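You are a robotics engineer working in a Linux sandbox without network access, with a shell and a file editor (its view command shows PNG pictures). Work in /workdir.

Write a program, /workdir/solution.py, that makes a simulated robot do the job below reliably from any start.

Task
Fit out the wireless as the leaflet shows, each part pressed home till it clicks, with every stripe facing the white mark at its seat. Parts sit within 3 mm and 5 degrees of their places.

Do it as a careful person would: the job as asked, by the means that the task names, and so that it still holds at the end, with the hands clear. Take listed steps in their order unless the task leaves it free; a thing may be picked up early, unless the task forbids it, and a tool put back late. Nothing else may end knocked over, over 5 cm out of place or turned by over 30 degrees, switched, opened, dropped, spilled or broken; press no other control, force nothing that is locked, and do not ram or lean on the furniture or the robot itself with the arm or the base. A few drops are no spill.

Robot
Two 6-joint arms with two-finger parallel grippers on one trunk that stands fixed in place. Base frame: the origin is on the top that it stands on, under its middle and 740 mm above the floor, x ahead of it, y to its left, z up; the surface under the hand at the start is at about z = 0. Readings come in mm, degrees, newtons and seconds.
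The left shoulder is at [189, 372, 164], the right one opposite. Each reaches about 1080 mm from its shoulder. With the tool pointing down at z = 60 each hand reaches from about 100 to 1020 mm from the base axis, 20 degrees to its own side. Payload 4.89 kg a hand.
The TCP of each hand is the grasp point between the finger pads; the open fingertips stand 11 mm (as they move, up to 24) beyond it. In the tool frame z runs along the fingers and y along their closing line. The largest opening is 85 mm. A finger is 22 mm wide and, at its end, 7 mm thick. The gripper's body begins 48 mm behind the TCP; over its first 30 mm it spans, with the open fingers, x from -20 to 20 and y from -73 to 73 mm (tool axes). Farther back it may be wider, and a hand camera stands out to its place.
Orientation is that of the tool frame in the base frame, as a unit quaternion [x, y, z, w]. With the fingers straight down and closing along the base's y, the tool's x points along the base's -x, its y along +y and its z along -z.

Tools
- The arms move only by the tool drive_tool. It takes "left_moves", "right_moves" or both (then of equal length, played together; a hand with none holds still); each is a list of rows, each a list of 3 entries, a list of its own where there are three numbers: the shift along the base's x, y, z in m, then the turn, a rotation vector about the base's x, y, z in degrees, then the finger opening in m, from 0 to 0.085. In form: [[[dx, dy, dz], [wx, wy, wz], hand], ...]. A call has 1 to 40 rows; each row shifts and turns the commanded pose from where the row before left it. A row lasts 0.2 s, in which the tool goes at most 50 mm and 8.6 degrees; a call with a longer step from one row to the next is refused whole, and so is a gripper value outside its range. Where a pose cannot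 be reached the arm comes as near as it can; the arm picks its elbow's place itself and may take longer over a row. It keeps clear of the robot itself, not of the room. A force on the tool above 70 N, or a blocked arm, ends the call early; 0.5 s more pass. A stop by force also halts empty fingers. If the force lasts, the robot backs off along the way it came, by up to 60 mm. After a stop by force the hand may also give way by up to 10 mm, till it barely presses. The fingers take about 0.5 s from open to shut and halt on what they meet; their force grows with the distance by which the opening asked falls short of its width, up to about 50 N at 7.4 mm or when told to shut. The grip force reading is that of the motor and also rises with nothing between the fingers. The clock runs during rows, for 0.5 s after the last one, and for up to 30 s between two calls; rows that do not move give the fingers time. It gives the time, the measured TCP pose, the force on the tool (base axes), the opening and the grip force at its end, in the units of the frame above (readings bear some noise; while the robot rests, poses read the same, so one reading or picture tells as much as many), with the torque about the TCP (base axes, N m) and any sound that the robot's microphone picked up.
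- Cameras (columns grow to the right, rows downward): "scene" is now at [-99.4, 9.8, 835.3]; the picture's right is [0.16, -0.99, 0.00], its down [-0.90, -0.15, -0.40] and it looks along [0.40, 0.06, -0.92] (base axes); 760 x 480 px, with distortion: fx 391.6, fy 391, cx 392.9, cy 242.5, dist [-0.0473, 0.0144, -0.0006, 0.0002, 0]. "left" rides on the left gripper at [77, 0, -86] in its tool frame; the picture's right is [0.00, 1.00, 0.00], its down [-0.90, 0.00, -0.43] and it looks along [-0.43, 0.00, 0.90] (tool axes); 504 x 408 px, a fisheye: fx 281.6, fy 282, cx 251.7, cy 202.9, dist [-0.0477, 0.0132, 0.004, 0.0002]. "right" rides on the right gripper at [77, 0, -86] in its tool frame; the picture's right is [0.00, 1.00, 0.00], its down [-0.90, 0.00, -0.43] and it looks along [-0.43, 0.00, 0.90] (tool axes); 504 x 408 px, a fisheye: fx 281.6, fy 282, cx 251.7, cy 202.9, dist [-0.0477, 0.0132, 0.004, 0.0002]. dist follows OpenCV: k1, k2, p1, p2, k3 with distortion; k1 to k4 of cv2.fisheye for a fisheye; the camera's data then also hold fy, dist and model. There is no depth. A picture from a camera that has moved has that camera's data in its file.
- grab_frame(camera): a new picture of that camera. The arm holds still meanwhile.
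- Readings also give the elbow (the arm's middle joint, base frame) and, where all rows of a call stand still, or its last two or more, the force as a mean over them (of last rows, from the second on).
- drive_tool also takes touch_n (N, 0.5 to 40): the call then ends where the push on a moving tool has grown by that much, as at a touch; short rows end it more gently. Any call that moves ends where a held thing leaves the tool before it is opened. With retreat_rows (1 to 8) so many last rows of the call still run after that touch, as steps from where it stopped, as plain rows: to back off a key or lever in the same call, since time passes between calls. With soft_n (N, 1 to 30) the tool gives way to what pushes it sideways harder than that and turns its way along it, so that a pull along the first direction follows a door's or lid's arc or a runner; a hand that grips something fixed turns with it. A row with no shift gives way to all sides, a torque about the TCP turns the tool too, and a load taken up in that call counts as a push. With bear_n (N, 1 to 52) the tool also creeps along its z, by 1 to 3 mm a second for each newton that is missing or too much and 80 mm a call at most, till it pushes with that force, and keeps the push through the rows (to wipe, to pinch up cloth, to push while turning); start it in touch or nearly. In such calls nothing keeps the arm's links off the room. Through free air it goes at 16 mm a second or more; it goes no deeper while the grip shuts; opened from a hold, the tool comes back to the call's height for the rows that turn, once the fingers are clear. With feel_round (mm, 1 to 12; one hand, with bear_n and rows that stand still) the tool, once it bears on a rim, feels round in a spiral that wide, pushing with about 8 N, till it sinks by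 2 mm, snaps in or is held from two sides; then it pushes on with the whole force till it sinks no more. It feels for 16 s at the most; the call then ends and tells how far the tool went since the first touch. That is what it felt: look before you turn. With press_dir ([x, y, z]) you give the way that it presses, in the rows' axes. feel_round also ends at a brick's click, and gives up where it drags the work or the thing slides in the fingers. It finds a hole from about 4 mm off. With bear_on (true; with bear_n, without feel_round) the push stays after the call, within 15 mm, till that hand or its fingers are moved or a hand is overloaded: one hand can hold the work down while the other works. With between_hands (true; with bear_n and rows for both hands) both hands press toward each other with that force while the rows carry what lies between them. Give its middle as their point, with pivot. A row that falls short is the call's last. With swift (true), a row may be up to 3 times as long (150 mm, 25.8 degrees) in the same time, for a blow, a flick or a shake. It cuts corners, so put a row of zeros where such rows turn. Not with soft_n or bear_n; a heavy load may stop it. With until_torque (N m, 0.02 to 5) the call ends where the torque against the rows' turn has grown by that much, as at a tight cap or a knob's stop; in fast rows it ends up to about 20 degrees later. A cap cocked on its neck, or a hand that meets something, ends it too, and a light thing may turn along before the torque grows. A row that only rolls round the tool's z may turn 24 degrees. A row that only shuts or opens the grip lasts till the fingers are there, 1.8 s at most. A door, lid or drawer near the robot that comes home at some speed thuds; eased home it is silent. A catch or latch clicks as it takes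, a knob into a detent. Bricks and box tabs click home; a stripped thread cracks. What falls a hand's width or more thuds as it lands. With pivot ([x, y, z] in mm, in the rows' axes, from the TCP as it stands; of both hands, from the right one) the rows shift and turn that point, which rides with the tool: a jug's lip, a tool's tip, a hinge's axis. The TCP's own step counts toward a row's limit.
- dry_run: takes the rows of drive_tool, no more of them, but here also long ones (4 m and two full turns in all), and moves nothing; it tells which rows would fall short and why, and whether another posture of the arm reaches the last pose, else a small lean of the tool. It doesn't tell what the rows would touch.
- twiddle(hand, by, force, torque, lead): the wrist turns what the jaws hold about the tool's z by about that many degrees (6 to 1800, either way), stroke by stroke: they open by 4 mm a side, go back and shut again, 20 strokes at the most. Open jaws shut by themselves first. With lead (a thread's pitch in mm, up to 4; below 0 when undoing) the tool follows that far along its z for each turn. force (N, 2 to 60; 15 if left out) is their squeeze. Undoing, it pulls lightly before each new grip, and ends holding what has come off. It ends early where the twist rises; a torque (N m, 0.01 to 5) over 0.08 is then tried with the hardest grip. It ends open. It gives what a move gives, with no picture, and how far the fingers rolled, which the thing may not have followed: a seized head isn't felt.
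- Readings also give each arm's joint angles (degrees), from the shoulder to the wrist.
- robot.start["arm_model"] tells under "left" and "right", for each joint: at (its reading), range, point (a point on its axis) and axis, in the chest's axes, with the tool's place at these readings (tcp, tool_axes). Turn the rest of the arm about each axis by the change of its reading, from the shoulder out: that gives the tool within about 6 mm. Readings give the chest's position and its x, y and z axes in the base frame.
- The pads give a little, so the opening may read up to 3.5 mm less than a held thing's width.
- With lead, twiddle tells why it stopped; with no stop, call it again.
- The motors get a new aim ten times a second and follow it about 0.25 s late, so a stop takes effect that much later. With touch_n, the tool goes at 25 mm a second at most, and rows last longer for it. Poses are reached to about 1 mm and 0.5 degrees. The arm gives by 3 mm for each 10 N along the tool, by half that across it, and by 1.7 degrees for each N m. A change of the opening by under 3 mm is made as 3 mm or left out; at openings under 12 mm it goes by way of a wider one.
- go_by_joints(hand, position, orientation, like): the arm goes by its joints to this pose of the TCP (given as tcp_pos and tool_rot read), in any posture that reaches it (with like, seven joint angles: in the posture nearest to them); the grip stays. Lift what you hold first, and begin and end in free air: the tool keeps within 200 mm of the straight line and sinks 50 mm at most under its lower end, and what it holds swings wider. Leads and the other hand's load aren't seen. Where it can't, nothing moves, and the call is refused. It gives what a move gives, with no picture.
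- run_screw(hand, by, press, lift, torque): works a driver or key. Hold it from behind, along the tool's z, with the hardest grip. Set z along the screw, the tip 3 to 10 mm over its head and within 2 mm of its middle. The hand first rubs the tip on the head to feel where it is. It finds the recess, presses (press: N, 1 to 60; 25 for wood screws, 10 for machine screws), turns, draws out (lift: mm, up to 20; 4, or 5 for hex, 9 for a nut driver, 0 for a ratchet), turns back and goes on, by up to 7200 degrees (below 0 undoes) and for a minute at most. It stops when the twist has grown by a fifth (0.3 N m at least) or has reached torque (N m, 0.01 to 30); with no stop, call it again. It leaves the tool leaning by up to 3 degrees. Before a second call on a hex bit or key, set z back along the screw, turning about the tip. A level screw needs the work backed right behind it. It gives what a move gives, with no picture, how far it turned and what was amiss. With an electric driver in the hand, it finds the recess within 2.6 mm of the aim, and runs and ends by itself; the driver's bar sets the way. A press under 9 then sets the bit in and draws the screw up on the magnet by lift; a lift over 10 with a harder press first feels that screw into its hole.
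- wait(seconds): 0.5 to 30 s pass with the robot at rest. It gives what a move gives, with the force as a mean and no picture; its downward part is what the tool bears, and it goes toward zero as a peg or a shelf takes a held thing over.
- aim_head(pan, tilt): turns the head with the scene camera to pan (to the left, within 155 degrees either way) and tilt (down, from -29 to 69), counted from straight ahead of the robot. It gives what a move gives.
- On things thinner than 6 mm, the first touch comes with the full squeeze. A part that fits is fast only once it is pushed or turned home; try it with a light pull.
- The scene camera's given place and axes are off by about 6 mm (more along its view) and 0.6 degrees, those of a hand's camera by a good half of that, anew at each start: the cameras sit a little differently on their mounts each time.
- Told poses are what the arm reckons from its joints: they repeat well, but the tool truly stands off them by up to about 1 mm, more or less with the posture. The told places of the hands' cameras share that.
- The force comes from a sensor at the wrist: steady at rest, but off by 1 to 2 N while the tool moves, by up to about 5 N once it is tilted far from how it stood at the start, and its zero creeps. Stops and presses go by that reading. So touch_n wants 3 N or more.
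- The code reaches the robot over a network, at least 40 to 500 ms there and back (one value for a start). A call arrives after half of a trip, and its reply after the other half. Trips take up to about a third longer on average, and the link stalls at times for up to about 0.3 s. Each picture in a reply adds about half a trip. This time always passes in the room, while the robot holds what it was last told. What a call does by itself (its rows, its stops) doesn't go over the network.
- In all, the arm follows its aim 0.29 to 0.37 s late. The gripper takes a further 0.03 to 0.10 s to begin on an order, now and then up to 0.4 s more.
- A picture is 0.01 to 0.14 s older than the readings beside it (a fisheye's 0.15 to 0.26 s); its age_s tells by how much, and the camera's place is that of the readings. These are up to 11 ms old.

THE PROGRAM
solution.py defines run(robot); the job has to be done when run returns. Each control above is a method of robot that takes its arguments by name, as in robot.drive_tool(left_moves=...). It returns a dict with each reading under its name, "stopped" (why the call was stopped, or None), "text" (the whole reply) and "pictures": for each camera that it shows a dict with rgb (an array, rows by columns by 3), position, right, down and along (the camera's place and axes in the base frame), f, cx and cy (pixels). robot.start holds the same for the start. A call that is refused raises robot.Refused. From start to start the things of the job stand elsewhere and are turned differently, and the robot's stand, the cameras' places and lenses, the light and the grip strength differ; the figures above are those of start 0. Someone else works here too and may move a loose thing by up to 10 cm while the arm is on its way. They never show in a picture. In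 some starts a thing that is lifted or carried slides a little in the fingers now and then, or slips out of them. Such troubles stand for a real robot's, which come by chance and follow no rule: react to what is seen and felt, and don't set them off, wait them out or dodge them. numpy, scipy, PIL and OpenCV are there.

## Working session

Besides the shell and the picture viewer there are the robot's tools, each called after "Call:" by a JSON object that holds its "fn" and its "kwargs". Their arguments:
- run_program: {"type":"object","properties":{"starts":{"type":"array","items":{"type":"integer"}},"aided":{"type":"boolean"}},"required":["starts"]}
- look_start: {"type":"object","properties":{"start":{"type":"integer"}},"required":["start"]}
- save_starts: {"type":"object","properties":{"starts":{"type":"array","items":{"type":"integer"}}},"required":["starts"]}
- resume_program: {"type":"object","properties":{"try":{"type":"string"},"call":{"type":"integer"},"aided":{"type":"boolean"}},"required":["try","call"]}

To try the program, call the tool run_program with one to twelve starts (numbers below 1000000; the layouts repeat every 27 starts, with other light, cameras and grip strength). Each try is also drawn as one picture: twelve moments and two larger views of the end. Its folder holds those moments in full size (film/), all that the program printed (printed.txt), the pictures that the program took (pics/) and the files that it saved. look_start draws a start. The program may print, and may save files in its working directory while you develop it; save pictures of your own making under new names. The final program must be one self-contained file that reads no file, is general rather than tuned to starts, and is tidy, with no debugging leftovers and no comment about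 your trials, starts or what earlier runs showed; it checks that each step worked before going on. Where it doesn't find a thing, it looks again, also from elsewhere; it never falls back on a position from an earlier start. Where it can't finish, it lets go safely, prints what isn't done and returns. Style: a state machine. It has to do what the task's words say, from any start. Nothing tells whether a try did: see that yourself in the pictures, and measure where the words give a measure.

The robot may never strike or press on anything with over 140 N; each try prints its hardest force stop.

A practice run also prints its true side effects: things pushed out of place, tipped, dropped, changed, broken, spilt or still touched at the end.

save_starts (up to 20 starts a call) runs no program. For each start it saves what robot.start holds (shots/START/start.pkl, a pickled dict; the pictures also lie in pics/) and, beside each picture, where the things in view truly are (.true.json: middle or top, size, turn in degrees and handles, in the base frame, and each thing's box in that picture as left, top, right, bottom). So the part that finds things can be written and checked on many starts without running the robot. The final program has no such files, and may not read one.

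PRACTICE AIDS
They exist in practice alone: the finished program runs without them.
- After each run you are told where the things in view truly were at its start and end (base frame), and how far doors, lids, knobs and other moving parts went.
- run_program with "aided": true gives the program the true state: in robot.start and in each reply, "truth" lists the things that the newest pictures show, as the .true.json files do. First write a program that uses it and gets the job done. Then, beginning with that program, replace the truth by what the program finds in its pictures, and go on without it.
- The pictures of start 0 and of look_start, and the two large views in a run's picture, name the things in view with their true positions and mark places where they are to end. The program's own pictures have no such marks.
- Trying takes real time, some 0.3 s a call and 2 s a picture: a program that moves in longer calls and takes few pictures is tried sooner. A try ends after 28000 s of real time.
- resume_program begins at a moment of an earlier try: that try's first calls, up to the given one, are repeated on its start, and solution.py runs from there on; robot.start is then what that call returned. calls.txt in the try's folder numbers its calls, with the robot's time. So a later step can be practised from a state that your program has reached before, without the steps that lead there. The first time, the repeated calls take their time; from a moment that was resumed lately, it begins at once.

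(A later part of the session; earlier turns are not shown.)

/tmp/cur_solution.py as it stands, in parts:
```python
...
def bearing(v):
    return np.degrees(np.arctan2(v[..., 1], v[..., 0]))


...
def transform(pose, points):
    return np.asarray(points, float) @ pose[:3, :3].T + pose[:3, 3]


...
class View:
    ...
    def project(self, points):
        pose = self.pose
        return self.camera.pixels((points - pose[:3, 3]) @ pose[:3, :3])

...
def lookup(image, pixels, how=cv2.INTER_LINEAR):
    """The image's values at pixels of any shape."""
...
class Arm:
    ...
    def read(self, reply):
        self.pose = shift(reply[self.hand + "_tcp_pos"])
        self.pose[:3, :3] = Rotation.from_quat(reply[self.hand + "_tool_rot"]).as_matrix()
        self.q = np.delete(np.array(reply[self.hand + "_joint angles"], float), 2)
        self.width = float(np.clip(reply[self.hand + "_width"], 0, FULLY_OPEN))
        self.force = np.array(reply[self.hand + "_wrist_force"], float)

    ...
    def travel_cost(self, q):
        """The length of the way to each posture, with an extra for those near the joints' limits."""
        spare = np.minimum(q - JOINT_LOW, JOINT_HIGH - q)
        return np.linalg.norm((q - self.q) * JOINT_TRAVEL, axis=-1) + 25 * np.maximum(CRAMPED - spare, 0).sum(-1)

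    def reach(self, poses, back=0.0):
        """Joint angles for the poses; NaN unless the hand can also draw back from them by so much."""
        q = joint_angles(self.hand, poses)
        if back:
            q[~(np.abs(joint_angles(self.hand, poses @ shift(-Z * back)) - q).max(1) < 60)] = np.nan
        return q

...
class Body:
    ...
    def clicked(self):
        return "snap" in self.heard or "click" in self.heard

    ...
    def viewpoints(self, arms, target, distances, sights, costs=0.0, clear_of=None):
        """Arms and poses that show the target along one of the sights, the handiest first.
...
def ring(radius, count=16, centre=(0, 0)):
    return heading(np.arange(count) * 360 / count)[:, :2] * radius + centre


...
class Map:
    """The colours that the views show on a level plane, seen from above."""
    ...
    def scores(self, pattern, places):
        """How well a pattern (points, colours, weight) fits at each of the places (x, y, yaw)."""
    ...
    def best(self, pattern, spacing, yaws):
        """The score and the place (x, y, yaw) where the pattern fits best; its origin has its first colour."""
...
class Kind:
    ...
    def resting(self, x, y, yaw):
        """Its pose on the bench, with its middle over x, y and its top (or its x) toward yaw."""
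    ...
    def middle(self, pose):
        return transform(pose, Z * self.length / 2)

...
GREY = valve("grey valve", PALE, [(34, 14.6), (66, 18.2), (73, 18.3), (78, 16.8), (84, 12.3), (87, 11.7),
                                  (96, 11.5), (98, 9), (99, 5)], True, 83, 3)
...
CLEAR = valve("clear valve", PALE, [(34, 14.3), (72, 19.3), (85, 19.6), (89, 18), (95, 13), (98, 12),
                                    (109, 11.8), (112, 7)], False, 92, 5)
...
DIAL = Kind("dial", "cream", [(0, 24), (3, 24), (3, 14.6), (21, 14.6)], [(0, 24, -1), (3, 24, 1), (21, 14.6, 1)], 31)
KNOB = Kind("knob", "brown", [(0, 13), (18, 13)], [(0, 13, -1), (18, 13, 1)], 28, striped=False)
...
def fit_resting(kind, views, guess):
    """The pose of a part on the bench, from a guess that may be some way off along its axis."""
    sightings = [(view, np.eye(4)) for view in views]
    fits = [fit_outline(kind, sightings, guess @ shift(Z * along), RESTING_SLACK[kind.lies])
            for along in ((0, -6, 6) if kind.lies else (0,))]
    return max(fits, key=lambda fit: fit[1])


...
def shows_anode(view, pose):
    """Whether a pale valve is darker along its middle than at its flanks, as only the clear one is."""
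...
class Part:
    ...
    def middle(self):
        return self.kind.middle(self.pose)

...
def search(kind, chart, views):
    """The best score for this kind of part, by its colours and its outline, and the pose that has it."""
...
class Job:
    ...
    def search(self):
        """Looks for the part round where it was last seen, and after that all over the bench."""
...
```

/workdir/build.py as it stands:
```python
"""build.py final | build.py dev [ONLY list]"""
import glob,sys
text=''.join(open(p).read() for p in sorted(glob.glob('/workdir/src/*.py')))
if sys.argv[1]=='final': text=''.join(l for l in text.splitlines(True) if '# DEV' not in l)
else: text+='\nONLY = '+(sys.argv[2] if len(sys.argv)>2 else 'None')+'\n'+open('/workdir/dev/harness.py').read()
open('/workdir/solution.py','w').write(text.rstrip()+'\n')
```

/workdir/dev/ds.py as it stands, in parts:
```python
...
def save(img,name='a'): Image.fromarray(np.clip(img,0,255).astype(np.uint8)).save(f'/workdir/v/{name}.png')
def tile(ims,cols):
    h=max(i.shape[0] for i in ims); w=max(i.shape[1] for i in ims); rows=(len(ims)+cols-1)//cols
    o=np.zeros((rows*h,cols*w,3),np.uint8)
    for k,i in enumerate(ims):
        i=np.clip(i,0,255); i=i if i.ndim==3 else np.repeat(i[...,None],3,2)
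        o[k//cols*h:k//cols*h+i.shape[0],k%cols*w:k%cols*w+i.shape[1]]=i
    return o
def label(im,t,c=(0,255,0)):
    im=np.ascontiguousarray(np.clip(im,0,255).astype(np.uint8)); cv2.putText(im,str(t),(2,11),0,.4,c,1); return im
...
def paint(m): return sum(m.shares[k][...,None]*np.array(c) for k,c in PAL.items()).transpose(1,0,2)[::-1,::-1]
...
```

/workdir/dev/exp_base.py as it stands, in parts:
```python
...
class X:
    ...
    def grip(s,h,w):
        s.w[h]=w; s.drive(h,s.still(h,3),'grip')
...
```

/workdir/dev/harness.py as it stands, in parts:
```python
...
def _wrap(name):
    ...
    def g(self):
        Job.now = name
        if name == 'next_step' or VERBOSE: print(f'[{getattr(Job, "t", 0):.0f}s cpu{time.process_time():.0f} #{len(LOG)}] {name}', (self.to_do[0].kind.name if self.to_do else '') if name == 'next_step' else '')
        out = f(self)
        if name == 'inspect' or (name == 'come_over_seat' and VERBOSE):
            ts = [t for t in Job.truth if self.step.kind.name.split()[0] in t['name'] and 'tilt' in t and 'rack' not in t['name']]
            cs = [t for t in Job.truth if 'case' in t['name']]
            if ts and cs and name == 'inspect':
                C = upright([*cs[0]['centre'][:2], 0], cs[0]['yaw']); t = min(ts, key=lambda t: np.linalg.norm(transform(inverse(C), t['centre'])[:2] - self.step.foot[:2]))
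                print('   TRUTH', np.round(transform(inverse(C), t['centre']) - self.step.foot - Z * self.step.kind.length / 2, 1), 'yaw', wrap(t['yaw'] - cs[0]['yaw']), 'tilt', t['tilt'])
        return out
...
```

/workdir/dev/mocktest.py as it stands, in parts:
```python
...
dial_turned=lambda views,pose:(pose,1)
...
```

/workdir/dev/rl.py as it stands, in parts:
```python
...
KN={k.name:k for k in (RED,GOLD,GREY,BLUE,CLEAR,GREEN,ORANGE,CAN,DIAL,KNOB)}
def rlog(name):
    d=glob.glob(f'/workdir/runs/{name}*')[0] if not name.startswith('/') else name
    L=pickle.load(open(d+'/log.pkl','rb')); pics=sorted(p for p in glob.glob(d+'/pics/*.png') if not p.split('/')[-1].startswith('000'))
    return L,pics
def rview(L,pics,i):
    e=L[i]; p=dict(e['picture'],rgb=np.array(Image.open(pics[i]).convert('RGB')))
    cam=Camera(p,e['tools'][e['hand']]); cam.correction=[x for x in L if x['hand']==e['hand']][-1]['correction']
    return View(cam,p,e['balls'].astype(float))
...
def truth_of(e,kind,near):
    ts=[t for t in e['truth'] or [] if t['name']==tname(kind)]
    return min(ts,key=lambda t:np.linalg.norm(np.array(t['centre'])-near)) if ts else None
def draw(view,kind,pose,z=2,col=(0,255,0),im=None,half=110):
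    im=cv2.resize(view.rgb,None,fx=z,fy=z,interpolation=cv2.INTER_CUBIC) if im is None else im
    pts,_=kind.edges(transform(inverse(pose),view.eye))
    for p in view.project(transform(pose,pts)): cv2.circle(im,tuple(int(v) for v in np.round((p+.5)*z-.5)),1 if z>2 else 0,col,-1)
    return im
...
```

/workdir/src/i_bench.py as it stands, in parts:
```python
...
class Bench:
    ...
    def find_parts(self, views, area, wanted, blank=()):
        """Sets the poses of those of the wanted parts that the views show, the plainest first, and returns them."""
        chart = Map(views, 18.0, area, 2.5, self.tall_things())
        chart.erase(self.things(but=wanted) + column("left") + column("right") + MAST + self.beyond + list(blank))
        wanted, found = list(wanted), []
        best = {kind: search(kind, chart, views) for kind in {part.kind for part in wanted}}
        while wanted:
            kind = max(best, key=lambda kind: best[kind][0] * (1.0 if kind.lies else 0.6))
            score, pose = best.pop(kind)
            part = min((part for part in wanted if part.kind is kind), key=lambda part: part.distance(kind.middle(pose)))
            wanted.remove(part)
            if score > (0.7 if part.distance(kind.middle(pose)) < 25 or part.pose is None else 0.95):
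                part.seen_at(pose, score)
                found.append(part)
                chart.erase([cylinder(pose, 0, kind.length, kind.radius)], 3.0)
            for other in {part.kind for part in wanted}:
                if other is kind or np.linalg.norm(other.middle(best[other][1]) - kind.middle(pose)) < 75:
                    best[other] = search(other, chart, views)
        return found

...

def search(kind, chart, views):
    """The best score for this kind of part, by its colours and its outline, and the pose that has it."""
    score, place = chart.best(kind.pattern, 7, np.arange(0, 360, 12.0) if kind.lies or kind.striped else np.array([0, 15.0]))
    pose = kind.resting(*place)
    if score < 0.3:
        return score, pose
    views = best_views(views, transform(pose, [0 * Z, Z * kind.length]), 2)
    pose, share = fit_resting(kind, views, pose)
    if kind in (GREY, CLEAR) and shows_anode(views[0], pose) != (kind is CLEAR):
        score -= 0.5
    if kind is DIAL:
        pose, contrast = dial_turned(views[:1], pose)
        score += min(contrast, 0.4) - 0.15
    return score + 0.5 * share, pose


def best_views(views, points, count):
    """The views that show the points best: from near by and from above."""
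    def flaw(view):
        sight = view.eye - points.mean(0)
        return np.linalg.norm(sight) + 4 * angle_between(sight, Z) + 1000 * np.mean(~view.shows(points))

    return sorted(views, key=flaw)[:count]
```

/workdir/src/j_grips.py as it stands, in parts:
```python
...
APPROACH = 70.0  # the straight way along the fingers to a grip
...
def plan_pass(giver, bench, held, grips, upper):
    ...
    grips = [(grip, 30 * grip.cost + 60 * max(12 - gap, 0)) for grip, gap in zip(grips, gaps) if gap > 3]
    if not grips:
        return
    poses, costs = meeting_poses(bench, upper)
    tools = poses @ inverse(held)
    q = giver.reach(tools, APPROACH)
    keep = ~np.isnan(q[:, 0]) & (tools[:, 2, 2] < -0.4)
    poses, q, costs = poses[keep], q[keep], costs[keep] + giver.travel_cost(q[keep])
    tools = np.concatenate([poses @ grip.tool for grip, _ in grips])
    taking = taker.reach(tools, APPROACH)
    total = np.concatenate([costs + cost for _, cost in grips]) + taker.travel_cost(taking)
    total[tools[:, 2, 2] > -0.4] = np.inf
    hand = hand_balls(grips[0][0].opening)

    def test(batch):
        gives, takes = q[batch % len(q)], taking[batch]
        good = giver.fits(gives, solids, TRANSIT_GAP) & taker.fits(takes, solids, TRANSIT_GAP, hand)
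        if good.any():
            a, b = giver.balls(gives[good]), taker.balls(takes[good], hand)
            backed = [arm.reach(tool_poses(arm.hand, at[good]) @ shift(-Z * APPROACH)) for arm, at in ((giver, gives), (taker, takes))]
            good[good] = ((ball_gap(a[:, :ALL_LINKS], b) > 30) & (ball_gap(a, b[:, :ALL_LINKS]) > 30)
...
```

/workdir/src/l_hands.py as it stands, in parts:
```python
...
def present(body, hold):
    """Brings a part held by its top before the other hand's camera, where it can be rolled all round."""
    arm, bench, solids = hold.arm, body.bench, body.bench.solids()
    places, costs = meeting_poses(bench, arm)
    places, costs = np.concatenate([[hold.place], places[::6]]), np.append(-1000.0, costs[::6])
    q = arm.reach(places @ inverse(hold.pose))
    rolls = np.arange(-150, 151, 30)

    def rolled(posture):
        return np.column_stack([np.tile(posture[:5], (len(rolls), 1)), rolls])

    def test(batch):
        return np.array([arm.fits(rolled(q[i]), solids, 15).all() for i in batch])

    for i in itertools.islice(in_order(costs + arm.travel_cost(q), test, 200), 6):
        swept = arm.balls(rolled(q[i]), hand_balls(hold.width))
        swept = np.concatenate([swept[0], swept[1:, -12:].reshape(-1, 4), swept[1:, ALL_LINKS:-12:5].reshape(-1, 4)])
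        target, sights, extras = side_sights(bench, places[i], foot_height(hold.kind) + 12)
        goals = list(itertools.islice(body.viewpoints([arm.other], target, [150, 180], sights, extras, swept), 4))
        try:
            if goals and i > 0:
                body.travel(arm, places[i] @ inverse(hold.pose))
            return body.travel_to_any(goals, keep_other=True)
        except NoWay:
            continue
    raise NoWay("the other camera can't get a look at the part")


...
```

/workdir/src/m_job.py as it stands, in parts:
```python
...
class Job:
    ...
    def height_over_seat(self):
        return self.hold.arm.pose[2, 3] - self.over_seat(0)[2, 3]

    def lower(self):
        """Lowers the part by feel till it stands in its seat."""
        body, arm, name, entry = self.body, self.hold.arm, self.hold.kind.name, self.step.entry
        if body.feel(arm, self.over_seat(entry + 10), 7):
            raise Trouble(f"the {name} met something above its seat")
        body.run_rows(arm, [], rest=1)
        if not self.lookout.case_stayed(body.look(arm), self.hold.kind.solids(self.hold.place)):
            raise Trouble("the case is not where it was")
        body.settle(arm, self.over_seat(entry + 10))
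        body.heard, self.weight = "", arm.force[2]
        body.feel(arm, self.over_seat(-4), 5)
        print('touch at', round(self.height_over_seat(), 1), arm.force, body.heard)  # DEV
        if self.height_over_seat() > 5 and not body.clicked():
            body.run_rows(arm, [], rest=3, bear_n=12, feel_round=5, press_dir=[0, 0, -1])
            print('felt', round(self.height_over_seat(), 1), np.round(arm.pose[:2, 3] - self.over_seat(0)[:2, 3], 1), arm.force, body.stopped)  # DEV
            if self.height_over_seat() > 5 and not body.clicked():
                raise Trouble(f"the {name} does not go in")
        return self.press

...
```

```bash
cd /workdir && cat > /tmp/t/a2.py <<'E'
exec(open('/workdir/dev/rl.py').read())
L,pics=rlog('014_start0'); ims=[]
for i in (50,51,52,53,114,115,121,122):
    e=L[i]; v=rview(L,pics,i); k=KN[e['step']]; P=e['part']
    im=v.rgb.copy() if P is None else draw(v,k,P,1)
    if P is not None: print(i,k.name,k.middle(P),P[:3,2],truth_of(e,k,k.middle(P)))
    ims.append(label(im,i))
save(tile(ims,4))
E
python3 /tmp/t/a2.py
```

```text
50 can [ 416.94 -162.85   22.45] [-0.31  0.95 -0.  ] {'name': 'screening can', 'centre': [417.0, -163.0, 22.0], 'size': [45.0, 45.0, 75.0], 'yaw': 108.0, 'tilt': 90, 'foot_top_z': [0.0, 45.0]}
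51 can [ 426.51 -192.74   22.34] [-0.3   0.95  0.  ] {'name': 'screening can', 'centre': [417.0, -163.0, 22.0], 'size': [45.0, 45.0, 75.0], 'yaw': 108.0, 'tilt': 90, 'foot_top_z': [0.0, 45.0]}
52 can [ 416.32 -161.44   21.58] [-0.31  0.95 -0.01] {'name': 'screening can', 'centre': [417.0, -163.0, 22.0], 'size': [45.0, 45.0, 75.0], 'yaw': 108.0, 'tilt': 90, 'foot_top_z': [0.0, 45.0]}
53 can [ 429.33 -198.37   21.84] [-0.33  0.94 -0.  ] {'name': 'screening can', 'centre': [417.0, -163.0, 22.0], 'size': [45.0, 45.0, 75.0], 'yaw': 108.0, 'tilt': 90, 'foot_top_z': [0.0, 45.0]}
114 dial [ 119.23 -278.76   10.5 ] [-0. -0.  1.] {'name': 'tuning dial', 'centre': [118.0, -276.0, 11.0], 'size': [48.0, 48.0, 21.0], 'yaw': 154.0, 'tilt': 0, 'foot_top_z': [0.0, 21.0]}
115 dial [ 117.47 -275.43   10.49] [-0. -0.  1.] {'name': 'tuning dial', 'centre': [209.0, -293.0, 11.0], 'size': [48.0, 48.0, 21.0], 'yaw': 154.0, 'tilt': 0, 'foot_top_z': [0.0, 21.0]}
121 knob [156.96 350.8    9.01] [0. 0. 1.] {'name': 'fluted knob', 'centre': [157.0, 353.0, 9.0], 'size': [26.0, 26.0, 18.0], 'yaw': -176.0, 'tilt': 0, 'foot_top_z': [0.0, 18.0]}
```

View /workdir/v/a.png

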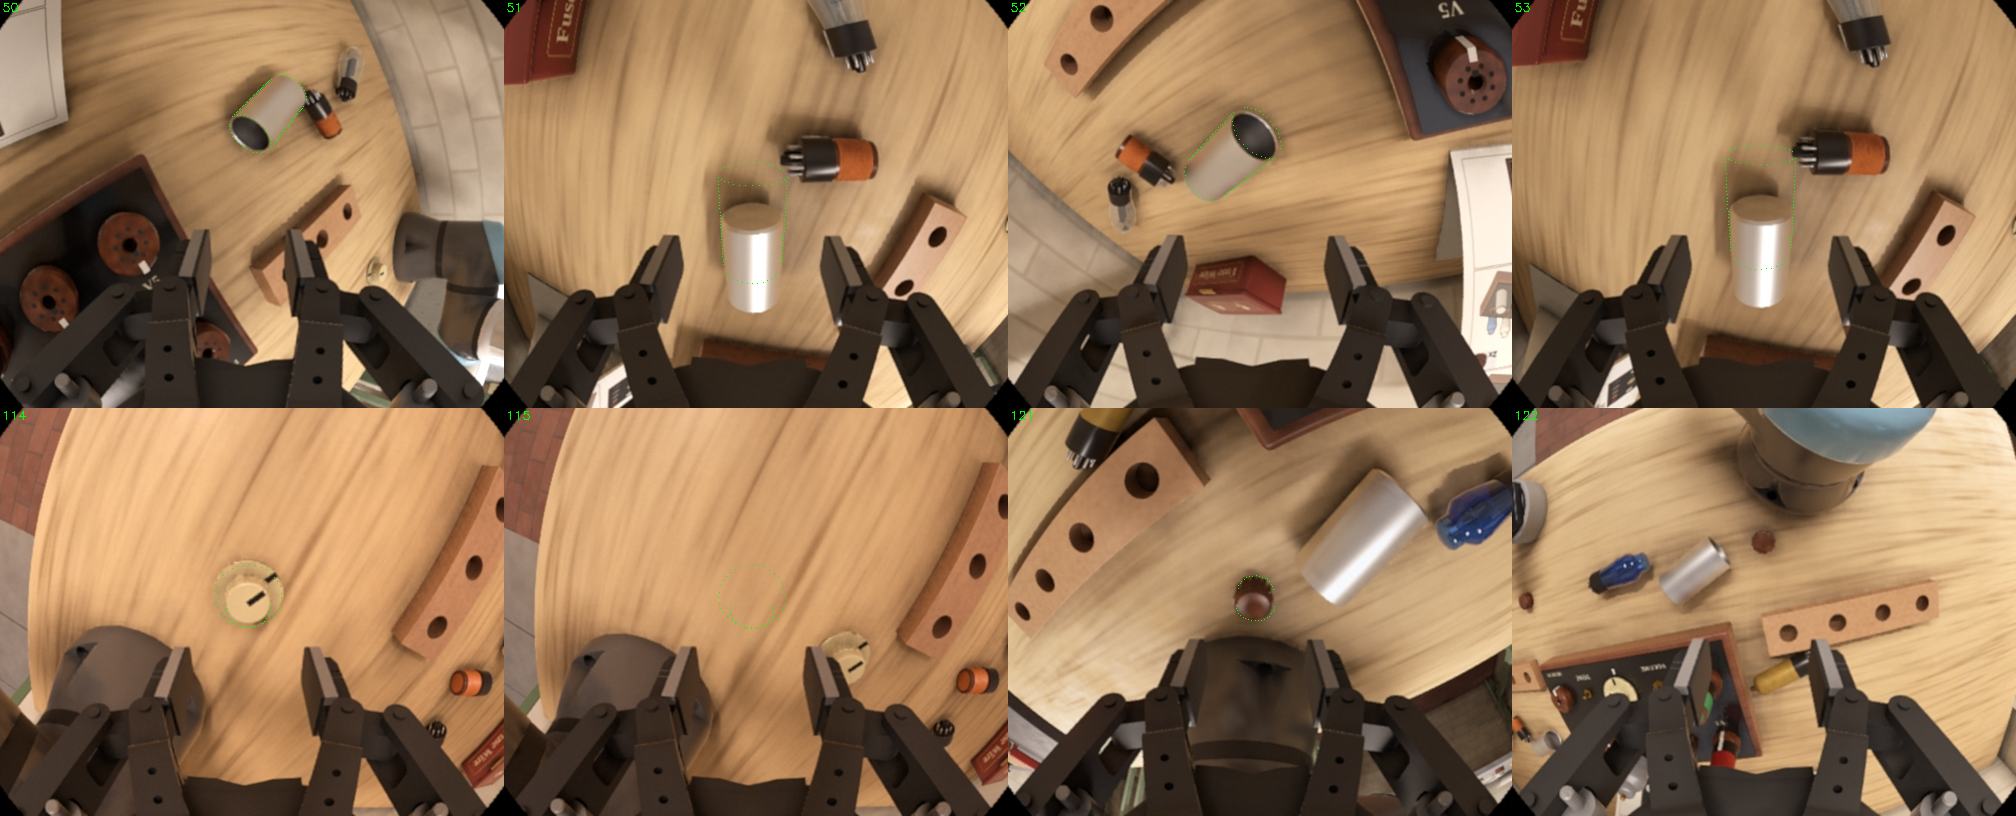

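```bash
cd /workdir && cat > /tmp/t/a3.py <<'E'
exec(open('/workdir/dev/rl.py').read())
L,pics=rlog('014_start0'); ims=[]
for i in (121,122,136,137):
    e=L[i]; v=rview(L,pics,i); c=np.array([157,353,9.])
    m=Map([v],18.0,(c[0]-150,c[0]+150,c[1]-150,c[1]+150),2.5)
    print(i,search(KNOB,m,[v]), m.best(KNOB.pattern,7,np.array([0,15.])),m.scores(KNOB.pattern,np.array([[157,353,0.]])))
    print(np.median(lookup(v.tones,v.project(c+[0,0,9]+np.c_[ring(8),np.zeros(16)])),0))
    ims.append(cv2.resize(paint(m).astype(np.float32),None,fx=3,fy=3,interpolation=0))
save(tile(ims,4))
E
python3 /tmp/t/a3.py
```

```text
121 (np.float64(0.9081133008003235), array([[  1.  ,   0.07,   0.  , 251.89],
       [ -0.07,   1.  ,  -0.  , 283.26],
       [ -0.  ,   0.  ,   1.  ,  -0.  ],
       [  0.  ,   0.  ,   0.  ,   1.  ]])) (np.float32(0.7206133), array([251.2 , 287.39,  -4.2 ])) [0.58]
[-0.27  0.11  0.14]
122 (np.float64(1.3785903851191204), array([[  0.94,   0.35,  -0.  , 157.73],
       [ -0.35,   0.94,   0.  , 351.78],
       [  0.  ,   0.  ,   1.  ,   0.  ],
       [  0.  ,   0.  ,   0.  ,   1.  ]])) (np.float32(0.9619237), array([158.89, 351.66, -20.55])) [0.94]
[-0.66  0.31 -0.04]
136 (np.float64(1.287750332128434), array([[  0.98,   0.2 ,   0.  , 156.37],
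       [ -0.2 ,   0.98,   0.  , 351.95],
       [ -0.  ,  -0.  ,   1.  ,   0.01],
       [  0.  ,   0.  ,   0.  ,   1.  ]])) (np.float32(0.81155986), array([158.4 , 345.5 , -11.55])) [0.61]
[-0.62  0.24 -0.03]
137 (np.float64(1.2022729582256741), array([[  0.99,  -0.16,  -0.  , 157.93],
       [  0.16,   0.99,  -0.  , 351.87],
       [  0.  ,   0.  ,   1.  ,  -0.  ],
       [  0.  ,   0.  ,   0.  ,   1.  ]])) (np.float32(0.84116185), array([163.1 , 343.54,   9.  ])) [0.38]
[-0.22  0.17  0.1 ]
```

View /workdir/v/a.png

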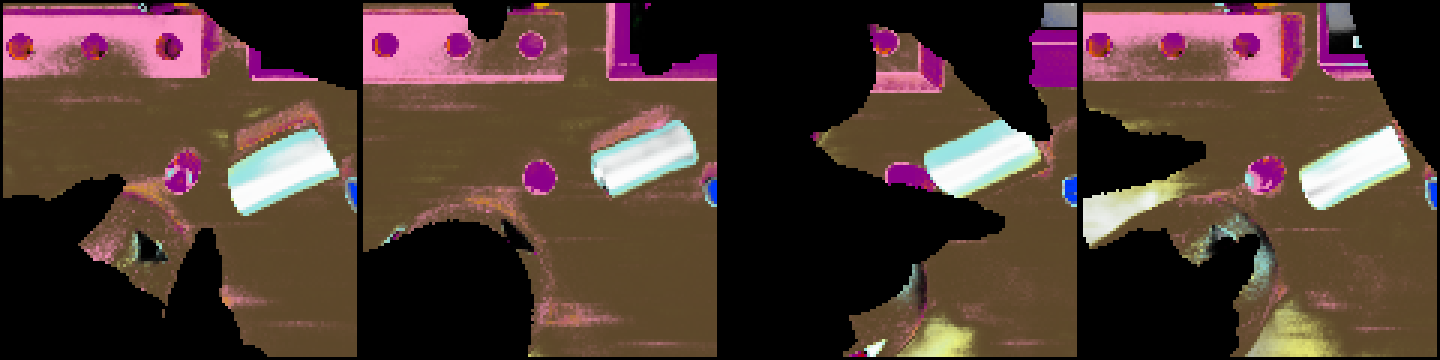

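```bash
cd /workdir && python3 - <<'E'
def sub(p,a,b,n=1):
    s=open(p).read(); assert s.count(a)>=1,(p,a); open(p,'w').write(s.replace(a,b) if n==0 else s.replace(a,b,n))
p='src/i_bench.py'
sub(p,'''        best = {kind: search(kind, chart, views) for kind in {part.kind for part in wanted}}
        while wanted:''','''
        def look_for(kind):
            hints = [part.pose for part in wanted if part.kind is kind and part.pose is not None]
            return search(kind, chart, views, hints)

        best = {kind: look_for(kind) for kind in {part.kind for part in wanted}}
        while wanted:''')
sub(p,"best[other] = search(other, chart, views)","best[other] = look_for(other)")
s=open(p).read(); i=s.index('def search('); j=s.index('def best_views')
s=s[:i]+'''def search(kind, chart, views, hints):
    """The best score for this kind of part, by its colours and its outline, and the pose that has it.

    The hints are poses at which such a part was seen before.
    """
    def judge(guess, trust, colour_score=None):
        near = best_views(views, transform(guess, [0 * Z, Z * kind.length]), 2)
        pose, share = fit_resting(kind, near, guess)
        if colour_score is None:
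            place = [*kind.middle(pose)[:2], bearing(pose[:3, 2 if kind.lies else 0])]
            colour_score = chart.scores(kind.pattern, np.array([place]))[0]
        score = colour_score + trust * share * (colour_score > 0.15)
        if kind in (GREY, CLEAR) and shows_anode(near[0], pose) != (kind is CLEAR):
            score -= 0.5
        if kind is DIAL:
            pose, contrast = dial_turned(near[:1], pose)
            score += min(contrast, 0.4) - 0.15
        return score, pose

    score, place = chart.best(kind.pattern, 7, np.arange(0, 360, 12.0) if kind.lies or kind.striped else np.array([0, 15.0]))
    plainest = judge(kind.resting(*place), 0.5, score) if score > 0.3 else (score, kind.resting(*place))
    return max([plainest] + [judge(hint, 0.8) for hint in hints], key=lambda each: each[0])


'''+s[j:]
open(p,'w').write(s)
p='src/j_grips.py'
sub(p,'''    tools = np.concatenate([poses @ grip.tool for grip, _ in grips])
    taking = taker.reach(tools, APPROACH)
    total = np.concatenate([costs + cost for _, cost in grips]) + taker.travel_cost(taking)
    total[tools[:, 2, 2] > -0.4] = np.inf
''','''    taking = np.concatenate([taker.reach(poses @ grip.tool, APPROACH) for grip, _ in grips])
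    total = np.concatenate([np.where((poses @ grip.tool)[:, 2, 2] < -0.4, costs + cost, np.inf) for grip, cost in grips])
    total += taker.travel_cost(taking)
''')
p='src/l_hands.py'
sub(p,'''        goals = list(itertools.islice(body.viewpoints([arm.other], target, [150, 180], sights, extras, swept), 4))
''','''        if not len(sights):
            continue
        goals = list(itertools.islice(body.viewpoints([arm.other], target, [150, 180], sights, extras, swept), 4))
''')
p='src/m_job.py'
sub(p,"if self.height_over_seat() > 5 and not body.clicked():","if self.height_over_seat() > 9 and not body.clicked():",0)
E
sed -i 's/Job.now = name$/Job.now = name/' dev/harness.py
python3 build.py dev && python3 -c "import solution"
```

```text
(no output)
```

Call:
{"fn": "run_program", "kwargs": {"starts": [9,10,2,3], "aided": true}}

```text
start 9: the program ran to its end; ended at 979 s after 518 calls; force stops 0; side effects: none; picture: runs/015_start9/film.png
truly, at the start (base frame, mm): wireless case middle [391.0, -46.0, 33.0], turned -86.0 degrees; red valve middle [181.0, 228.0, 15.0], turned 94.0 degrees; gold valve middle [427.0, 390.0, 15.0], turned -33.0 degrees; grey valve middle [222.0, 398.0, 18.0], turned 156.0 degrees; clear valve middle [136.0, -102.0, 19.0], turned -105.0 degrees; blue valve middle [438.0, -515.0, 17.0], turned -87.0 degrees; green coil middle [424.0, 280.0, 15.0], turned 116.0 degrees; screening can middle [421.0, 186.0, 22.0], turned -73.0 degrees; orange coil middle [542.0, -306.0, 15.0], turned -55.0 degrees; screening can middle [402.0, -295.0, 22.0], turned 146.0 degrees; fluted knob middle [353.0, 284.0, 9.0], turned -64.0 degrees; fluted knob middle [196.0, -249.0, 9.0], turned 155.0 degrees; tuning dial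 middle [320.0, -466.0, 11.0], turned -110.0 degrees; wireless leaflet middle [626.0, -21.0, 133.0], turned -91.0 degrees; coffer lid middle [645.0, -475.0, 59.0], turned to -0.0 degrees (shut 0.0, open 100.0); short valve rack middle [266.0, -315.0, 11.0], turned -90.0 degrees
truly, at the end (base frame, mm): wireless case middle [391.0, -45.0, 33.0], turned -86.0 degrees; red valve middle [433.0, 78.0, 97.0], turned -85.0 degrees; gold valve middle [438.0, 18.0, 101.0], turned -86.0 degrees; grey valve middle [222.0, 398.0, 18.0], turned 156.0 degrees; clear valve middle [447.0, -101.0, 107.0], turned -87.0 degrees; blue valve middle [451.0, -161.0, 102.0], turned -86.0 degrees; screening can middle [342.0, 71.0, 88.0], turned -126.0 degrees; screening can middle [360.0, -168.0, 88.0], turned -66.0 degrees; fluted knob middle [341.0, 11.0, 63.0], turned -82.0 degrees; fluted knob middle [350.0, -109.0, 63.0], turned -164.0 degrees; tuning dial middle [351.0, -48.0, 65.0], turned -86.0 degrees; wireless leaflet middle [626.0, -21.0, 133.0], turned -91.0 degrees; short valve rack middle [266.0, -315.0, 11.0], turned -90.0 degrees; long valve rack middle [266.0, 300.0, 11.0], turned -90.0 degrees
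truly, parts that move: coffer lid turns from 0 (shut) to 100 (open) degrees: -0 at the start, -0 to -0 on the way, -0 at the end
approach: the right arm fell short
approach: the right arm fell short
approach: the right arm fell short
approach: the right arm fell short
approach: the right arm fell short
approach: the right arm fell short
approach: the right arm fell short
approach: the right arm fell short
approach: no free way for the right arm
grasp: the right arm was stopped: stopped in row 4 (right hand): the held thing left the tool; the commanded p
pass_to_top: the can is not seen in the hand
Not done: grey valve at V3
end 978.9 cpu 56 MB 672

start 10: the program ran to its end; ended at 1251 s after 609 calls; force stops 0; side effects: none; picture: runs/015_start10/film.png
truly, at the start (base frame, mm): wireless case middle [336.0, 35.0, 33.0], turned -90.0 degrees; red valve middle [378.0, 346.0, 15.0], turned 103.0 degrees; gold valve middle [188.0, 300.0, 15.0], turned 46.0 degrees; grey valve middle [168.0, 244.0, 18.0], turned 107.0 degrees; clear valve middle [450.0, -178.0, 19.0], turned -83.0 degrees; blue valve middle [198.0, -132.0, 17.0], turned -179.0 degrees; green coil middle [488.0, 298.0, 15.0], turned 99.0 degrees; screening can middle [377.0, 262.0, 22.0], turned 29.0 degrees; orange coil middle [506.0, -298.0, 15.0], turned -151.0 degrees; screening can middle [343.0, -186.0, 22.0], turned -178.0 degrees; fluted knob middle [499.0, 355.0, 9.0], turned 107.0 degrees; fluted knob middle [376.0, -285.0, 9.0], turned 77.0 degrees; tuning dial middle [153.0, -272.0, 11.0], turned -7.0 degrees; wireless leaflet middle [630.0, 30.0, 133.0], turned -90.0 degrees; coffer lid middle [645.0, -425.0, 59.0], turned to -0.0 degrees (shut 0.0, open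 100.0); spares coffer middle [646.0, -425.0, 28.0], turned -84.0 degrees
truly, at the end (base frame, mm): wireless case middle [336.0, 35.0, 33.0], turned -90.0 degrees; red valve middle [388.0, 155.0, 97.0], turned -90.0 degrees; gold valve middle [388.0, 95.0, 101.0], turned -90.0 degrees; grey valve middle [388.0, 35.0, 104.0], turned -90.0 degrees; clear valve middle [388.0, -25.0, 107.0], turned -90.0 degrees; blue valve middle [388.0, -85.0, 102.0], turned -90.0 degrees; screening can middle [296.0, 155.0, 88.0], turned 0.0 degrees; screening can middle [296.0, -85.0, 88.0], turned 88.0 degrees; fluted knob middle [291.0, 95.0, 63.0], turned 31.0 degrees; fluted knob middle [291.0, -25.0, 63.0], turned 50.0 degrees; tuning dial middle [296.0, 35.0, 65.0], turned -88.0 degrees; short valve rack middle [266.0, -265.0, 11.0], turned -90.0 degrees; wireless leaflet middle [630.0, 30.0, 133.0], turned -90.0 degrees; long valve rack middle [277.0, 371.0, 11.0], turned -86.0 degrees
truly, parts that move: coffer lid turns from 0 (shut) to 100 (open) degrees: -0 at the start, -0 to -0 on the way, -0 at the end
lower: the case is not where it was
lower: the case is not where it was
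lower: the case is not where it was
lower: the case is not where it was
end 1250.7 cpu 62 MB 608

start 2: the program ran to its end; ended at 1029 s after 523 calls; force stops 0; side effects: none; picture: runs/015_start2/film.png
truly, at the start (base frame, mm): wireless case middle [361.0, 107.0, 33.0], turned -93.0 degrees; red valve middle [204.0, 486.0, 15.0], turned -123.0 degrees; gold valve middle [182.0, 300.0, 15.0], turned -38.0 degrees; grey valve middle [246.0, 637.0, 18.0], turned 129.0 degrees; clear valve middle [192.0, -124.0, 19.0], turned -13.0 degrees; blue valve middle [179.0, -34.0, 17.0], turned -98.0 degrees; green coil middle [408.0, 362.0, 15.0], turned -44.0 degrees; screening can middle [468.0, 540.0, 22.0], turned 44.0 degrees; orange coil middle [391.0, -149.0, 15.0], turned 2.0 degrees; screening can middle [268.0, -343.0, 22.0], turned 158.0 degrees; fluted knob middle [372.0, 451.0, 9.0], turned -107.0 degrees; fluted knob middle [479.0, -185.0, 9.0], turned 137.0 degrees; tuning dial middle [158.0, -256.0, 11.0], turned 16.0 degrees; wireless leaflet middle [590.0, 98.0, 133.0], turned -92.0 degrees; long valve rack middle [275.0, 501.0, 11.0], turned -90.0 degrees; short valve rack middle [266.0, -165.0, 11.0], turned -90.0 degrees
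truly, at the end (base frame, mm): wireless case middle [360.0, 107.0, 33.0], turned -93.0 degrees; red valve middle [419.0, 224.0, 97.0], turned -93.0 degrees; gold valve middle [416.0, 164.0, 101.0], turned -95.0 degrees; grey valve middle [412.0, 104.0, 104.0], turned -92.0 degrees; clear valve middle [409.0, 44.0, 107.0], turned -94.0 degrees; blue valve middle [405.0, -15.0, 102.0], turned -94.0 degrees; screening can middle [328.0, 230.0, 88.0], turned -144.0 degrees; screening can middle [313.0, -10.0, 88.0], turned -13.0 degrees; fluted knob middle [319.0, 170.0, 63.0], turned -145.0 degrees; fluted knob middle [312.0, 50.0, 63.0], turned 85.0 degrees; tuning dial middle [320.0, 110.0, 65.0], turned -91.0 degrees; wireless leaflet middle [590.0, 98.0, 133.0], turned -92.0 degrees; short valve rack middle [266.0, -165.0, 11.0], turned -90.0 degrees
truly, parts that move: coffer lid turns from 0 (shut) to 100 (open) degrees: -0 at the start, -0 to -0 on the way, -0 at the end
end 1029.2 cpu 55 MB 560

start 3: the program ran to its end; ended at 1110 s after 549 calls; force stops 0; side effects: none; picture: runs/015_start3/film.png
truly, at the start (base frame, mm): wireless case middle [352.0, -151.0, 33.0], turned -92.0 degrees; red valve middle [365.0, 79.0, 15.0], turned -130.0 degrees; gold valve middle [383.0, 245.0, 15.0], turned 73.0 degrees; grey valve middle [169.0, -7.0, 18.0], turned 125.0 degrees; clear valve middle [322.0, -546.0, 19.0], turned -4.0 degrees; blue valve middle [499.0, -221.0, 17.0], turned 22.0 degrees; green coil middle [166.0, 87.0, 15.0], turned -173.0 degrees; screening can middle [149.0, 240.0, 22.0], turned -102.0 degrees; orange coil middle [137.0, -277.0, 15.0], turned -20.0 degrees; screening can middle [187.0, -629.0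, 22.0], turned -105.0 degrees; fluted knob middle [101.0, 55.0, 9.0], turned -12.0 degrees; fluted knob middle [398.0, -351.0, 9.0], turned 82.0 degrees; tuning dial middle [365.0, -448.0, 11.0], turned 122.0 degrees; wireless leaflet middle [625.0, -165.0, 133.0], turned -90.0 degrees; coffer lid middle [646.0, -625.0, 59.0], turned to -0.0 degrees (shut 0.0, open 100.0); spares coffer middle [646.0, -625.0, 28.0], turned -84.0 degrees
truly, at the end (base frame, mm): wireless case middle [352.0, -151.0, 33.0], turned -92.0 degrees; red valve middle [408.0, -33.0, 97.0], turned -91.0 degrees; gold valve middle [406.0, -93.0, 101.0], turned -93.0 degrees; grey valve middle [404.0, -153.0, 104.0], turned -94.0 degrees; clear valve middle [402.0, -213.0, 107.0], turned -93.0 degrees; blue valve middle [400.0, -273.0, 102.0], turned -91.0 degrees; screening can middle [316.0, -30.0, 88.0], turned -22.0 degrees; orange coil middle [308.0, -269.0, 84.0], turned -89.0 degrees; screening can middle [416.0, 113.0, 23.0], turned 119.0 degrees; fluted knob middle [309.0, -89.0, 63.0], turned -79.0 degrees; fluted knob middle [305.0, -209.0, 63.0], turned 100.0 degrees; tuning dial middle [312.0, -150.0, 65.0], turned -86.0 degrees; wireless leaflet middle [625.0, -165.0, 133.0], turned -90.0 degrees; short valve rack middle [266.0, -465.0, 11.0], turned -90.0 degrees; long valve rack middle [266.0, 150.0, 11.0], turned -90.0 degrees
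truly, parts that move: coffer lid turns from 0 (shut) to 100 (open) degrees: -0 at the start, -0 to -0 on the way, -0 at the end
pass_to_top: the can is not seen in the hand
pass_to_top: the can is not seen in the hand
pass_to_top: the can is not seen in the hand
pass_to_top: the can is not seen in the hand
pass_to_top: the can is not seen in the hand
pass_to_top: the can is not seen in the hand
pass_to_top: the can is not seen in the hand
pass_to_top: the can is not seen in the hand
pass_to_top: the can is not seen in the hand
pass_to_top: the can is not seen in the hand
Not done: can at MEDIUM
end 1109.7 cpu 57 MB 652
```

```bash
cd /workdir && cat > dev/summ.py <<'E'
import sys,glob,re
for d in sorted(sum([glob.glob(f'/workdir/runs/{a}*') for a in sys.argv[1:]],[])):
    print('==',d.split('/')[-1]); line=''; n='0'; last=None
    for l in open(d+'/trace.txt'):
        l=l.rstrip()
        m=re.match(r'\[(\d+)s cpu\d+ #(\d+)\] (\w+) ?(.*)',l)
        if m:
            n=m[2]
            if m[3]=='next_step':
                if line: print(line)
                line=f'{m[4][:6]:6s} #{n}'; last=None
            elif m[3] in('pass_back','lay_down','search','twist','pull_out'): line+=' '+m[3].upper()
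        elif l.startswith('stripes'): x=re.search(r'expected (\S+) seen (\S+) (\S+)',l); line+=f' s{float(x[2])-float(x[1]):+.0f}/{x[3]}'
        elif l.startswith('misfit'): line+=' m'+l.split()[1]
        elif l.startswith('touch'): line+=' h'+l.split()[2]
        elif l.startswith('  push'):
            if 'snap' in l: line+=' F'+re.findall(r'-?[\d.]+',l.split('[')[1])[2]
        elif l.startswith('inspect ') : line+=' i'+re.sub(r'\s+',' ',re.sub(r'inspect [a-z ]+','',l))
        elif 'TRUTH' in l: line+=' T'+re.sub(r'\s+',' ',l.split('TRUTH')[1]).replace('[ ','[').replace('-0. ','0 ').replace('0. ','0 ').replace(' tilt 0','')
        elif l!=last: line+=f' |#{n} '+l.strip()[:120]+'|'; last=l
    print(line)
E
python3 dev/summ.py 015
```

```text
== 015_start10
red va #17 s-2/1.09 m0.66 h16.0 |#26 STOP stopped in row 3 (right hand): it sank and bears again, or is held from two sides; the commanded pose is now the me| |#26 felt 3.8 [-1.7  1.5] [-0.3 -0.3  2.3] stopped in row 3 (right hand): it sank and bears again, or is held from two sides;| F24.1 i0.94 [-0.2 -0.1 0.2] 0.8 T [0 0 0.5] yaw 0.0
gold v #28 s+1/1.01 m0.86 h19.1 |#37 STOP stopped in row 3 (left hand): it sank and bears again, or is held from two sides; the commanded pose is now the mea| |#37 felt 6.8 [0.3 1.1] [-0.1  0.6  1.2] stopped in row 3 (left hand): it sank and bears again, or is held from two sides; th| F38.1 i0.97 [-0.4 -0.2 0.6] 0.6 T [0 0 0.5] yaw 0.0
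grey v #39 s+2/1.19 m0.05 h1.1 F28.4 i0.92 [0.4 0.3 0.4] -1.4 T [0 0 0.] yaw 0.0
blue v #50 s-4/1.0 m0.38 |#59 lower: the case is not where it was| s-0/1.12 m0.0 s-0/1.09 m0.4 s-2/1.21 m0.12 s-3/1.17 m0.45 h12.8 |#83 STOP stopped in row 3 (right hand): it sank and bears again, or is held from two sides; the commanded pose is now the me| |#83 felt 0.3 [-3.6  1.1] [ 0.5 -0.7  1.4] stopped in row 3 (right hand): it sank and bears again, or is held from two sides;| F29.2 i0.89 [0.2 0. 0.9] 1.1 T [0 0 0.] yaw 0.0
clear  #85 s-2/0.93 m0.41 h15.7 |#96 felt 5.3 [ 0.7 -2.2] [1.2 7.9 8.1] None| F22.9 i0.81 [ 0.1 -0.4 0.9] -0.5 T [0 0 0.] yaw 0.0
green  #98 s-1/1.02 m0.11 h2.8 F30.6 i0.59 [-0. 0.1 3.7] 0.7 T [0 0 0.] yaw 0.0
orange #109 s+2/0.94 m0.02 h1.0 F27.2 i0.68 [-0.6 0.4 0.5] 0.0 T [0 0 0.] yaw 0.0
can    #120 h1.7 F26.1 i0.87 [ 0.1 1.4 -0.6] 0.0 T [0 0 0.5] yaw 90.0
can    #131 h0.9 F22.9 i0.56 [-0.3 1.2 0.5] 0.0 T [0 0 0.5] yaw 178.0
dial   #143 h1.8 F28. i0.97 [-0.3 -0.7 4.7] 2.5 T [0 0 0.5] yaw 2.0
knob   #148 h0.5 F31.2 i1.0 [-0.2 -0.4 -0.1] 0.0 T [0 0 0.] yaw 121.0
knob   #153 h0.7 F28.3 i1.0 [-0.2 -0.3 0.1] 0.0 T [0 0 0.] yaw 140.0
       #158
== 015_start2
red va #18 s-1/1.11 m0.05 h1.6 F19.8 i0.86 [ 0.1 -0.2 0.6] -1.3 T [0.1 0.8 0.5] yaw 0.0
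gold v #29 s-4/1.06 m0.09 h2.0 F39. i0.93 [-0.8 -0.4 1. ] -0.5 T [0.2 -0.1 0.5] yaw -2.0
grey v #40 s-2/1.25 m0.0 h14.0 |#49 STOP stopped in row 3 (right hand): it sank and bears again, or is held from two sides; the commanded pose is now the me| |#49 felt 1.3 [-2.1 -0.9] [ 0.2 -0.5  2. ] stopped in row 3 (right hand): it sank and bears again, or is held from two sides;| F33.5 i0.87 [-0.3 -0.4 0.9] 1.7 T [0.3 0.1 0 ] yaw 1.0
blue v #51 s+1/1.2 m0.2 h3.0 F27.1 i0.84 [1.1 0. 0. ] -2.9 T [0.5 -0.6 0 ] yaw -1.0
clear  #62 s-1/0.68 m0.24 h2.6 F25.4 i0.79 [-0.4 -0.6 1.1] 0.9 T [0.4 -0.8 0 ] yaw -1.0
green  #73 s-0/1.1 m0.05 h1.6 F32.6 i0.69 [-0.7 0.1 -0.1] 0.6 T [-0.1 0.7 0 ] yaw 0.0
orange #84 s-1/1.2 m0.24 h12.0 |#93 STOP stopped in row 3 (right hand): it sank and bears again, or is held from two sides; the commanded pose is now the me| |#93 felt 2.8 [-2.1 -3.5] [0.1 0.2 2.8] stopped in row 3 (right hand): it sank and bears again, or is held from two sides; th| F25.4 i0.7 [0.4 0.5 0.1] 1.0 T [-0.7 -0.8 0 ] yaw -1.0
can    #95 h0.9 F23.6 i0.7 [-0.8 1.4 -0.9] 0.0 T [-0.1 0.7 0.5] yaw -50.0
can    #106 h16.4 |#116 STOP stopped in row 3 (right hand): it sank and bears again, or is held from two sides; the commanded pose is now the me| |#116 felt 1.3 [-1.3  0.1] [-1.2 -1.9  0.3] stopped in row 3 (right hand): it sank and bears again, or is held from two sides;| i0.88 [ 0.8 1.7 -1. ] 0.0 T [-0.7 -0.8 0.5] yaw 80.0
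dial   #118 h1.4 F20.1 i0.97 [ 0.2 -0.6 4.6] 2.5 T [-0.9 -0.1 0.5] yaw 2.0
knob   #123 h1.2 F22.4 i1.0 [ 0.1 -0.5 0.4] 0.0 T [-0.8 0.8 0 ] yaw -52.0
knob   #128 h0.2 i1.0 [-0.1 -0.4 -0. ] 0.0 T [-0.6 0 0 ] yaw 178.0
       #133
== 015_start3
red va #17 s-2/1.26 m0.11 h1.2 F18.1 i0.92 [-0.2 -0.2 0.3] 0.7 T [-0.9 -0.2 0.5] yaw 1.0
gold v #28 s+4/1.15 m0.0 h2.0 F19.3 i0.95 [ 0.4 -0. 0.8] -2.3 T [-0.8 -0.1 0.5] yaw -1.0
grey v #39 s-0/0.89 m0.47 h14.4 |#48 STOP stopped in row 3 (left hand): it sank and bears again, or is held from two sides; the commanded pose is now the mea| |#48 felt 2.1 [4.  0.6] [ 0.7 -0.1  2.3] stopped in row 3 (left hand): it sank and bears again, or is held from two sides; th| F31.5 i0.76 [-0. 0.2 -0.2] -2.0 T [-0.8 0 0 ] yaw -1.0
blue v #50 s-0/0.97 m0.06 h0.2 F20.8 i0.87 [ 0.3 -0.2 1.1] 3.1 T [-0.7 0.2 0 ] yaw 1.0
clear  #61 s+3/1.25 m0.32 h1.3 F23. i0.51 [ 0.3 -0.1 -0.4] -3.5 T [-0.8 0.1 0 ] yaw -1.0
green  #72 s-3/1.3 m0.08 h1.0 F37.7 i0.62 [-0.4 -0.1 0.1] 1.6 T [0.3 -0.2 0 ] yaw 1.0
orange #83 s+0/0.85 m0.15 h14.9 |#92 STOP stopped in row 3 (right hand): it sank and bears again, or is held from two sides; the commanded pose is now the me| |#92 felt 2.2 [-3.6  0.9] [-0.7  0.3  3.6] stopped in row 3 (right hand): it sank and bears again, or is held from two sides;| F30.2 i0.7 [0.3 0.2 0.5] 3.8 T [-0.5 0.1 0 ] yaw 3.0
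can    #94 |#97 pass_to_top: the can is not seen in the hand| h1.4 F15.4 i0.58 [-0.3 0.9 -0.5] 0.0 T [0.3 -0.2 0.5] yaw 70.0
can    #109 |#112 pass_to_top: the can is not seen in the hand| LAY_DOWN
dial   #128 h11.2 |#131 STOP stopped in row 3 (right hand): it sank and bears again, or is held from two sides; the commanded pose is now the me| |#131 felt 0.9 [-0.7  1.7] [-1.  -0.7  3.5] stopped in row 3 (right hand): it sank and bears again, or is held from two sides;| F45.8 i0.97 [-0.2 -0.6 4.8] 6.0 T [0.4 0 0.5] yaw 6.0
knob   #133 h1.4 F31.3 i1.0 [-0.2 -0.4 0.6] 0.0 T [-0.5 -0.1 0 ] yaw 13.0
knob   #138 h2.1 F30.7 i1.0 [ 0. -0.2 -0.1] 0.0 T [-0.4 0.1 0 ] yaw -168.0
       #143 |#143 Not done: can at MEDIUM|
== 015_start9
red va #17 s-3/1.35 m0.02 h3.2 F26.8 i0.94 [-0.3 0.2 1.9] -0.0 T [-0.8 -1.5 0.5] yaw 1.0
gold v #28 s-0/1.29 m0.04 h1.5 F34. i0.98 [-0.5 -0.6 0.7] 0.9 T [-0.6 -0.7 0.5] yaw 0.0
grey v #39 |#39 approach: the right arm fell short|
blue v #39 |#39 approach: no free way for the right arm| |#40 STOP stopped in row 4 (right hand): the held thing left the tool; the commanded pose is now the measured one 320.9| |#40 grasp: the right arm was stopped: stopped in row 4 (right hand): the held thing left the tool; the commanded pose is now| SEARCH s+2/1.21 m0.07 h3.3 F24.5 i0.89 [-0.8 0.4 2.3] -0.5 T [-1. 0.8 0 ] yaw 0.0
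clear  #52 s+3/1.14 m0.02 h10.6 |#61 felt 1.0 [ 0.1 -0.6] [-4.2  1.8  7.6] None| F24.2 i0.81 [-0.6 -0.4 0.7] 0.0 T [-1.2 0 0 ] yaw -1.0
green  #63 s+0/0.8 m0.06 h4.4 F34.7 i0.74 [-0.5 -0.2 1.8] -1.7 T [-0.1 -0.7 0 ] yaw 0.0
orange #74 s-3/1.11 m0.03 h12.6 |#83 STOP stopped in row 3 (left hand): it sank and bears again, or is held from two sides; the commanded pose is now the mea| |#83 felt 3.2 [ 0.7 -2.9] [-0.3  1.3  2. ] stopped in row 3 (left hand): it sank and bears again, or is held from two sides; | F16.7 i0.72 [0.3 0.1 1.7] -2.8 T [-0.5 0.6 0 ] yaw -1.0
can    #85 |#88 pass_to_top: the can is not seen in the hand| h13.5 |#96 STOP stopped in row 3 (right hand): it sank and bears again, or is held from two sides; the commanded pose is now the me| |#96 felt 1.1 [-3.5  1.2] [ 0.7 -1.1  0.9] stopped in row 3 (right hand): it sank and bears again, or is held from two sides;| F16.9 i0.62 [-0.7 0.4 0.2] 0.0 T [0.9 0.2 0.5] yaw -40.0
can    #98 h2.8 F16.1 i0.87 [-0.6 1.6 0.4] 0.0 T [0.5 0.5 0.5] yaw 20.0
dial   #109 h1.3 F29.5 i1.0 [ 0.4 -0.6 4.7] 0.0 T [0.2 -0.1 0.5] yaw 0.0
knob   #114 h1.0 F35.4 i0.97 [ 0.2 -0.6 0.7] 0.0 T [0.6 -1. 0 ] yaw 4.0
knob   #119 h1.3 F18. i1.0 [ 0.2 -0.5 0.6] 0.0 T [1. -0.4 0 ] yaw -78.0
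       #124 |#124 Not done: grey valve at V3|
```

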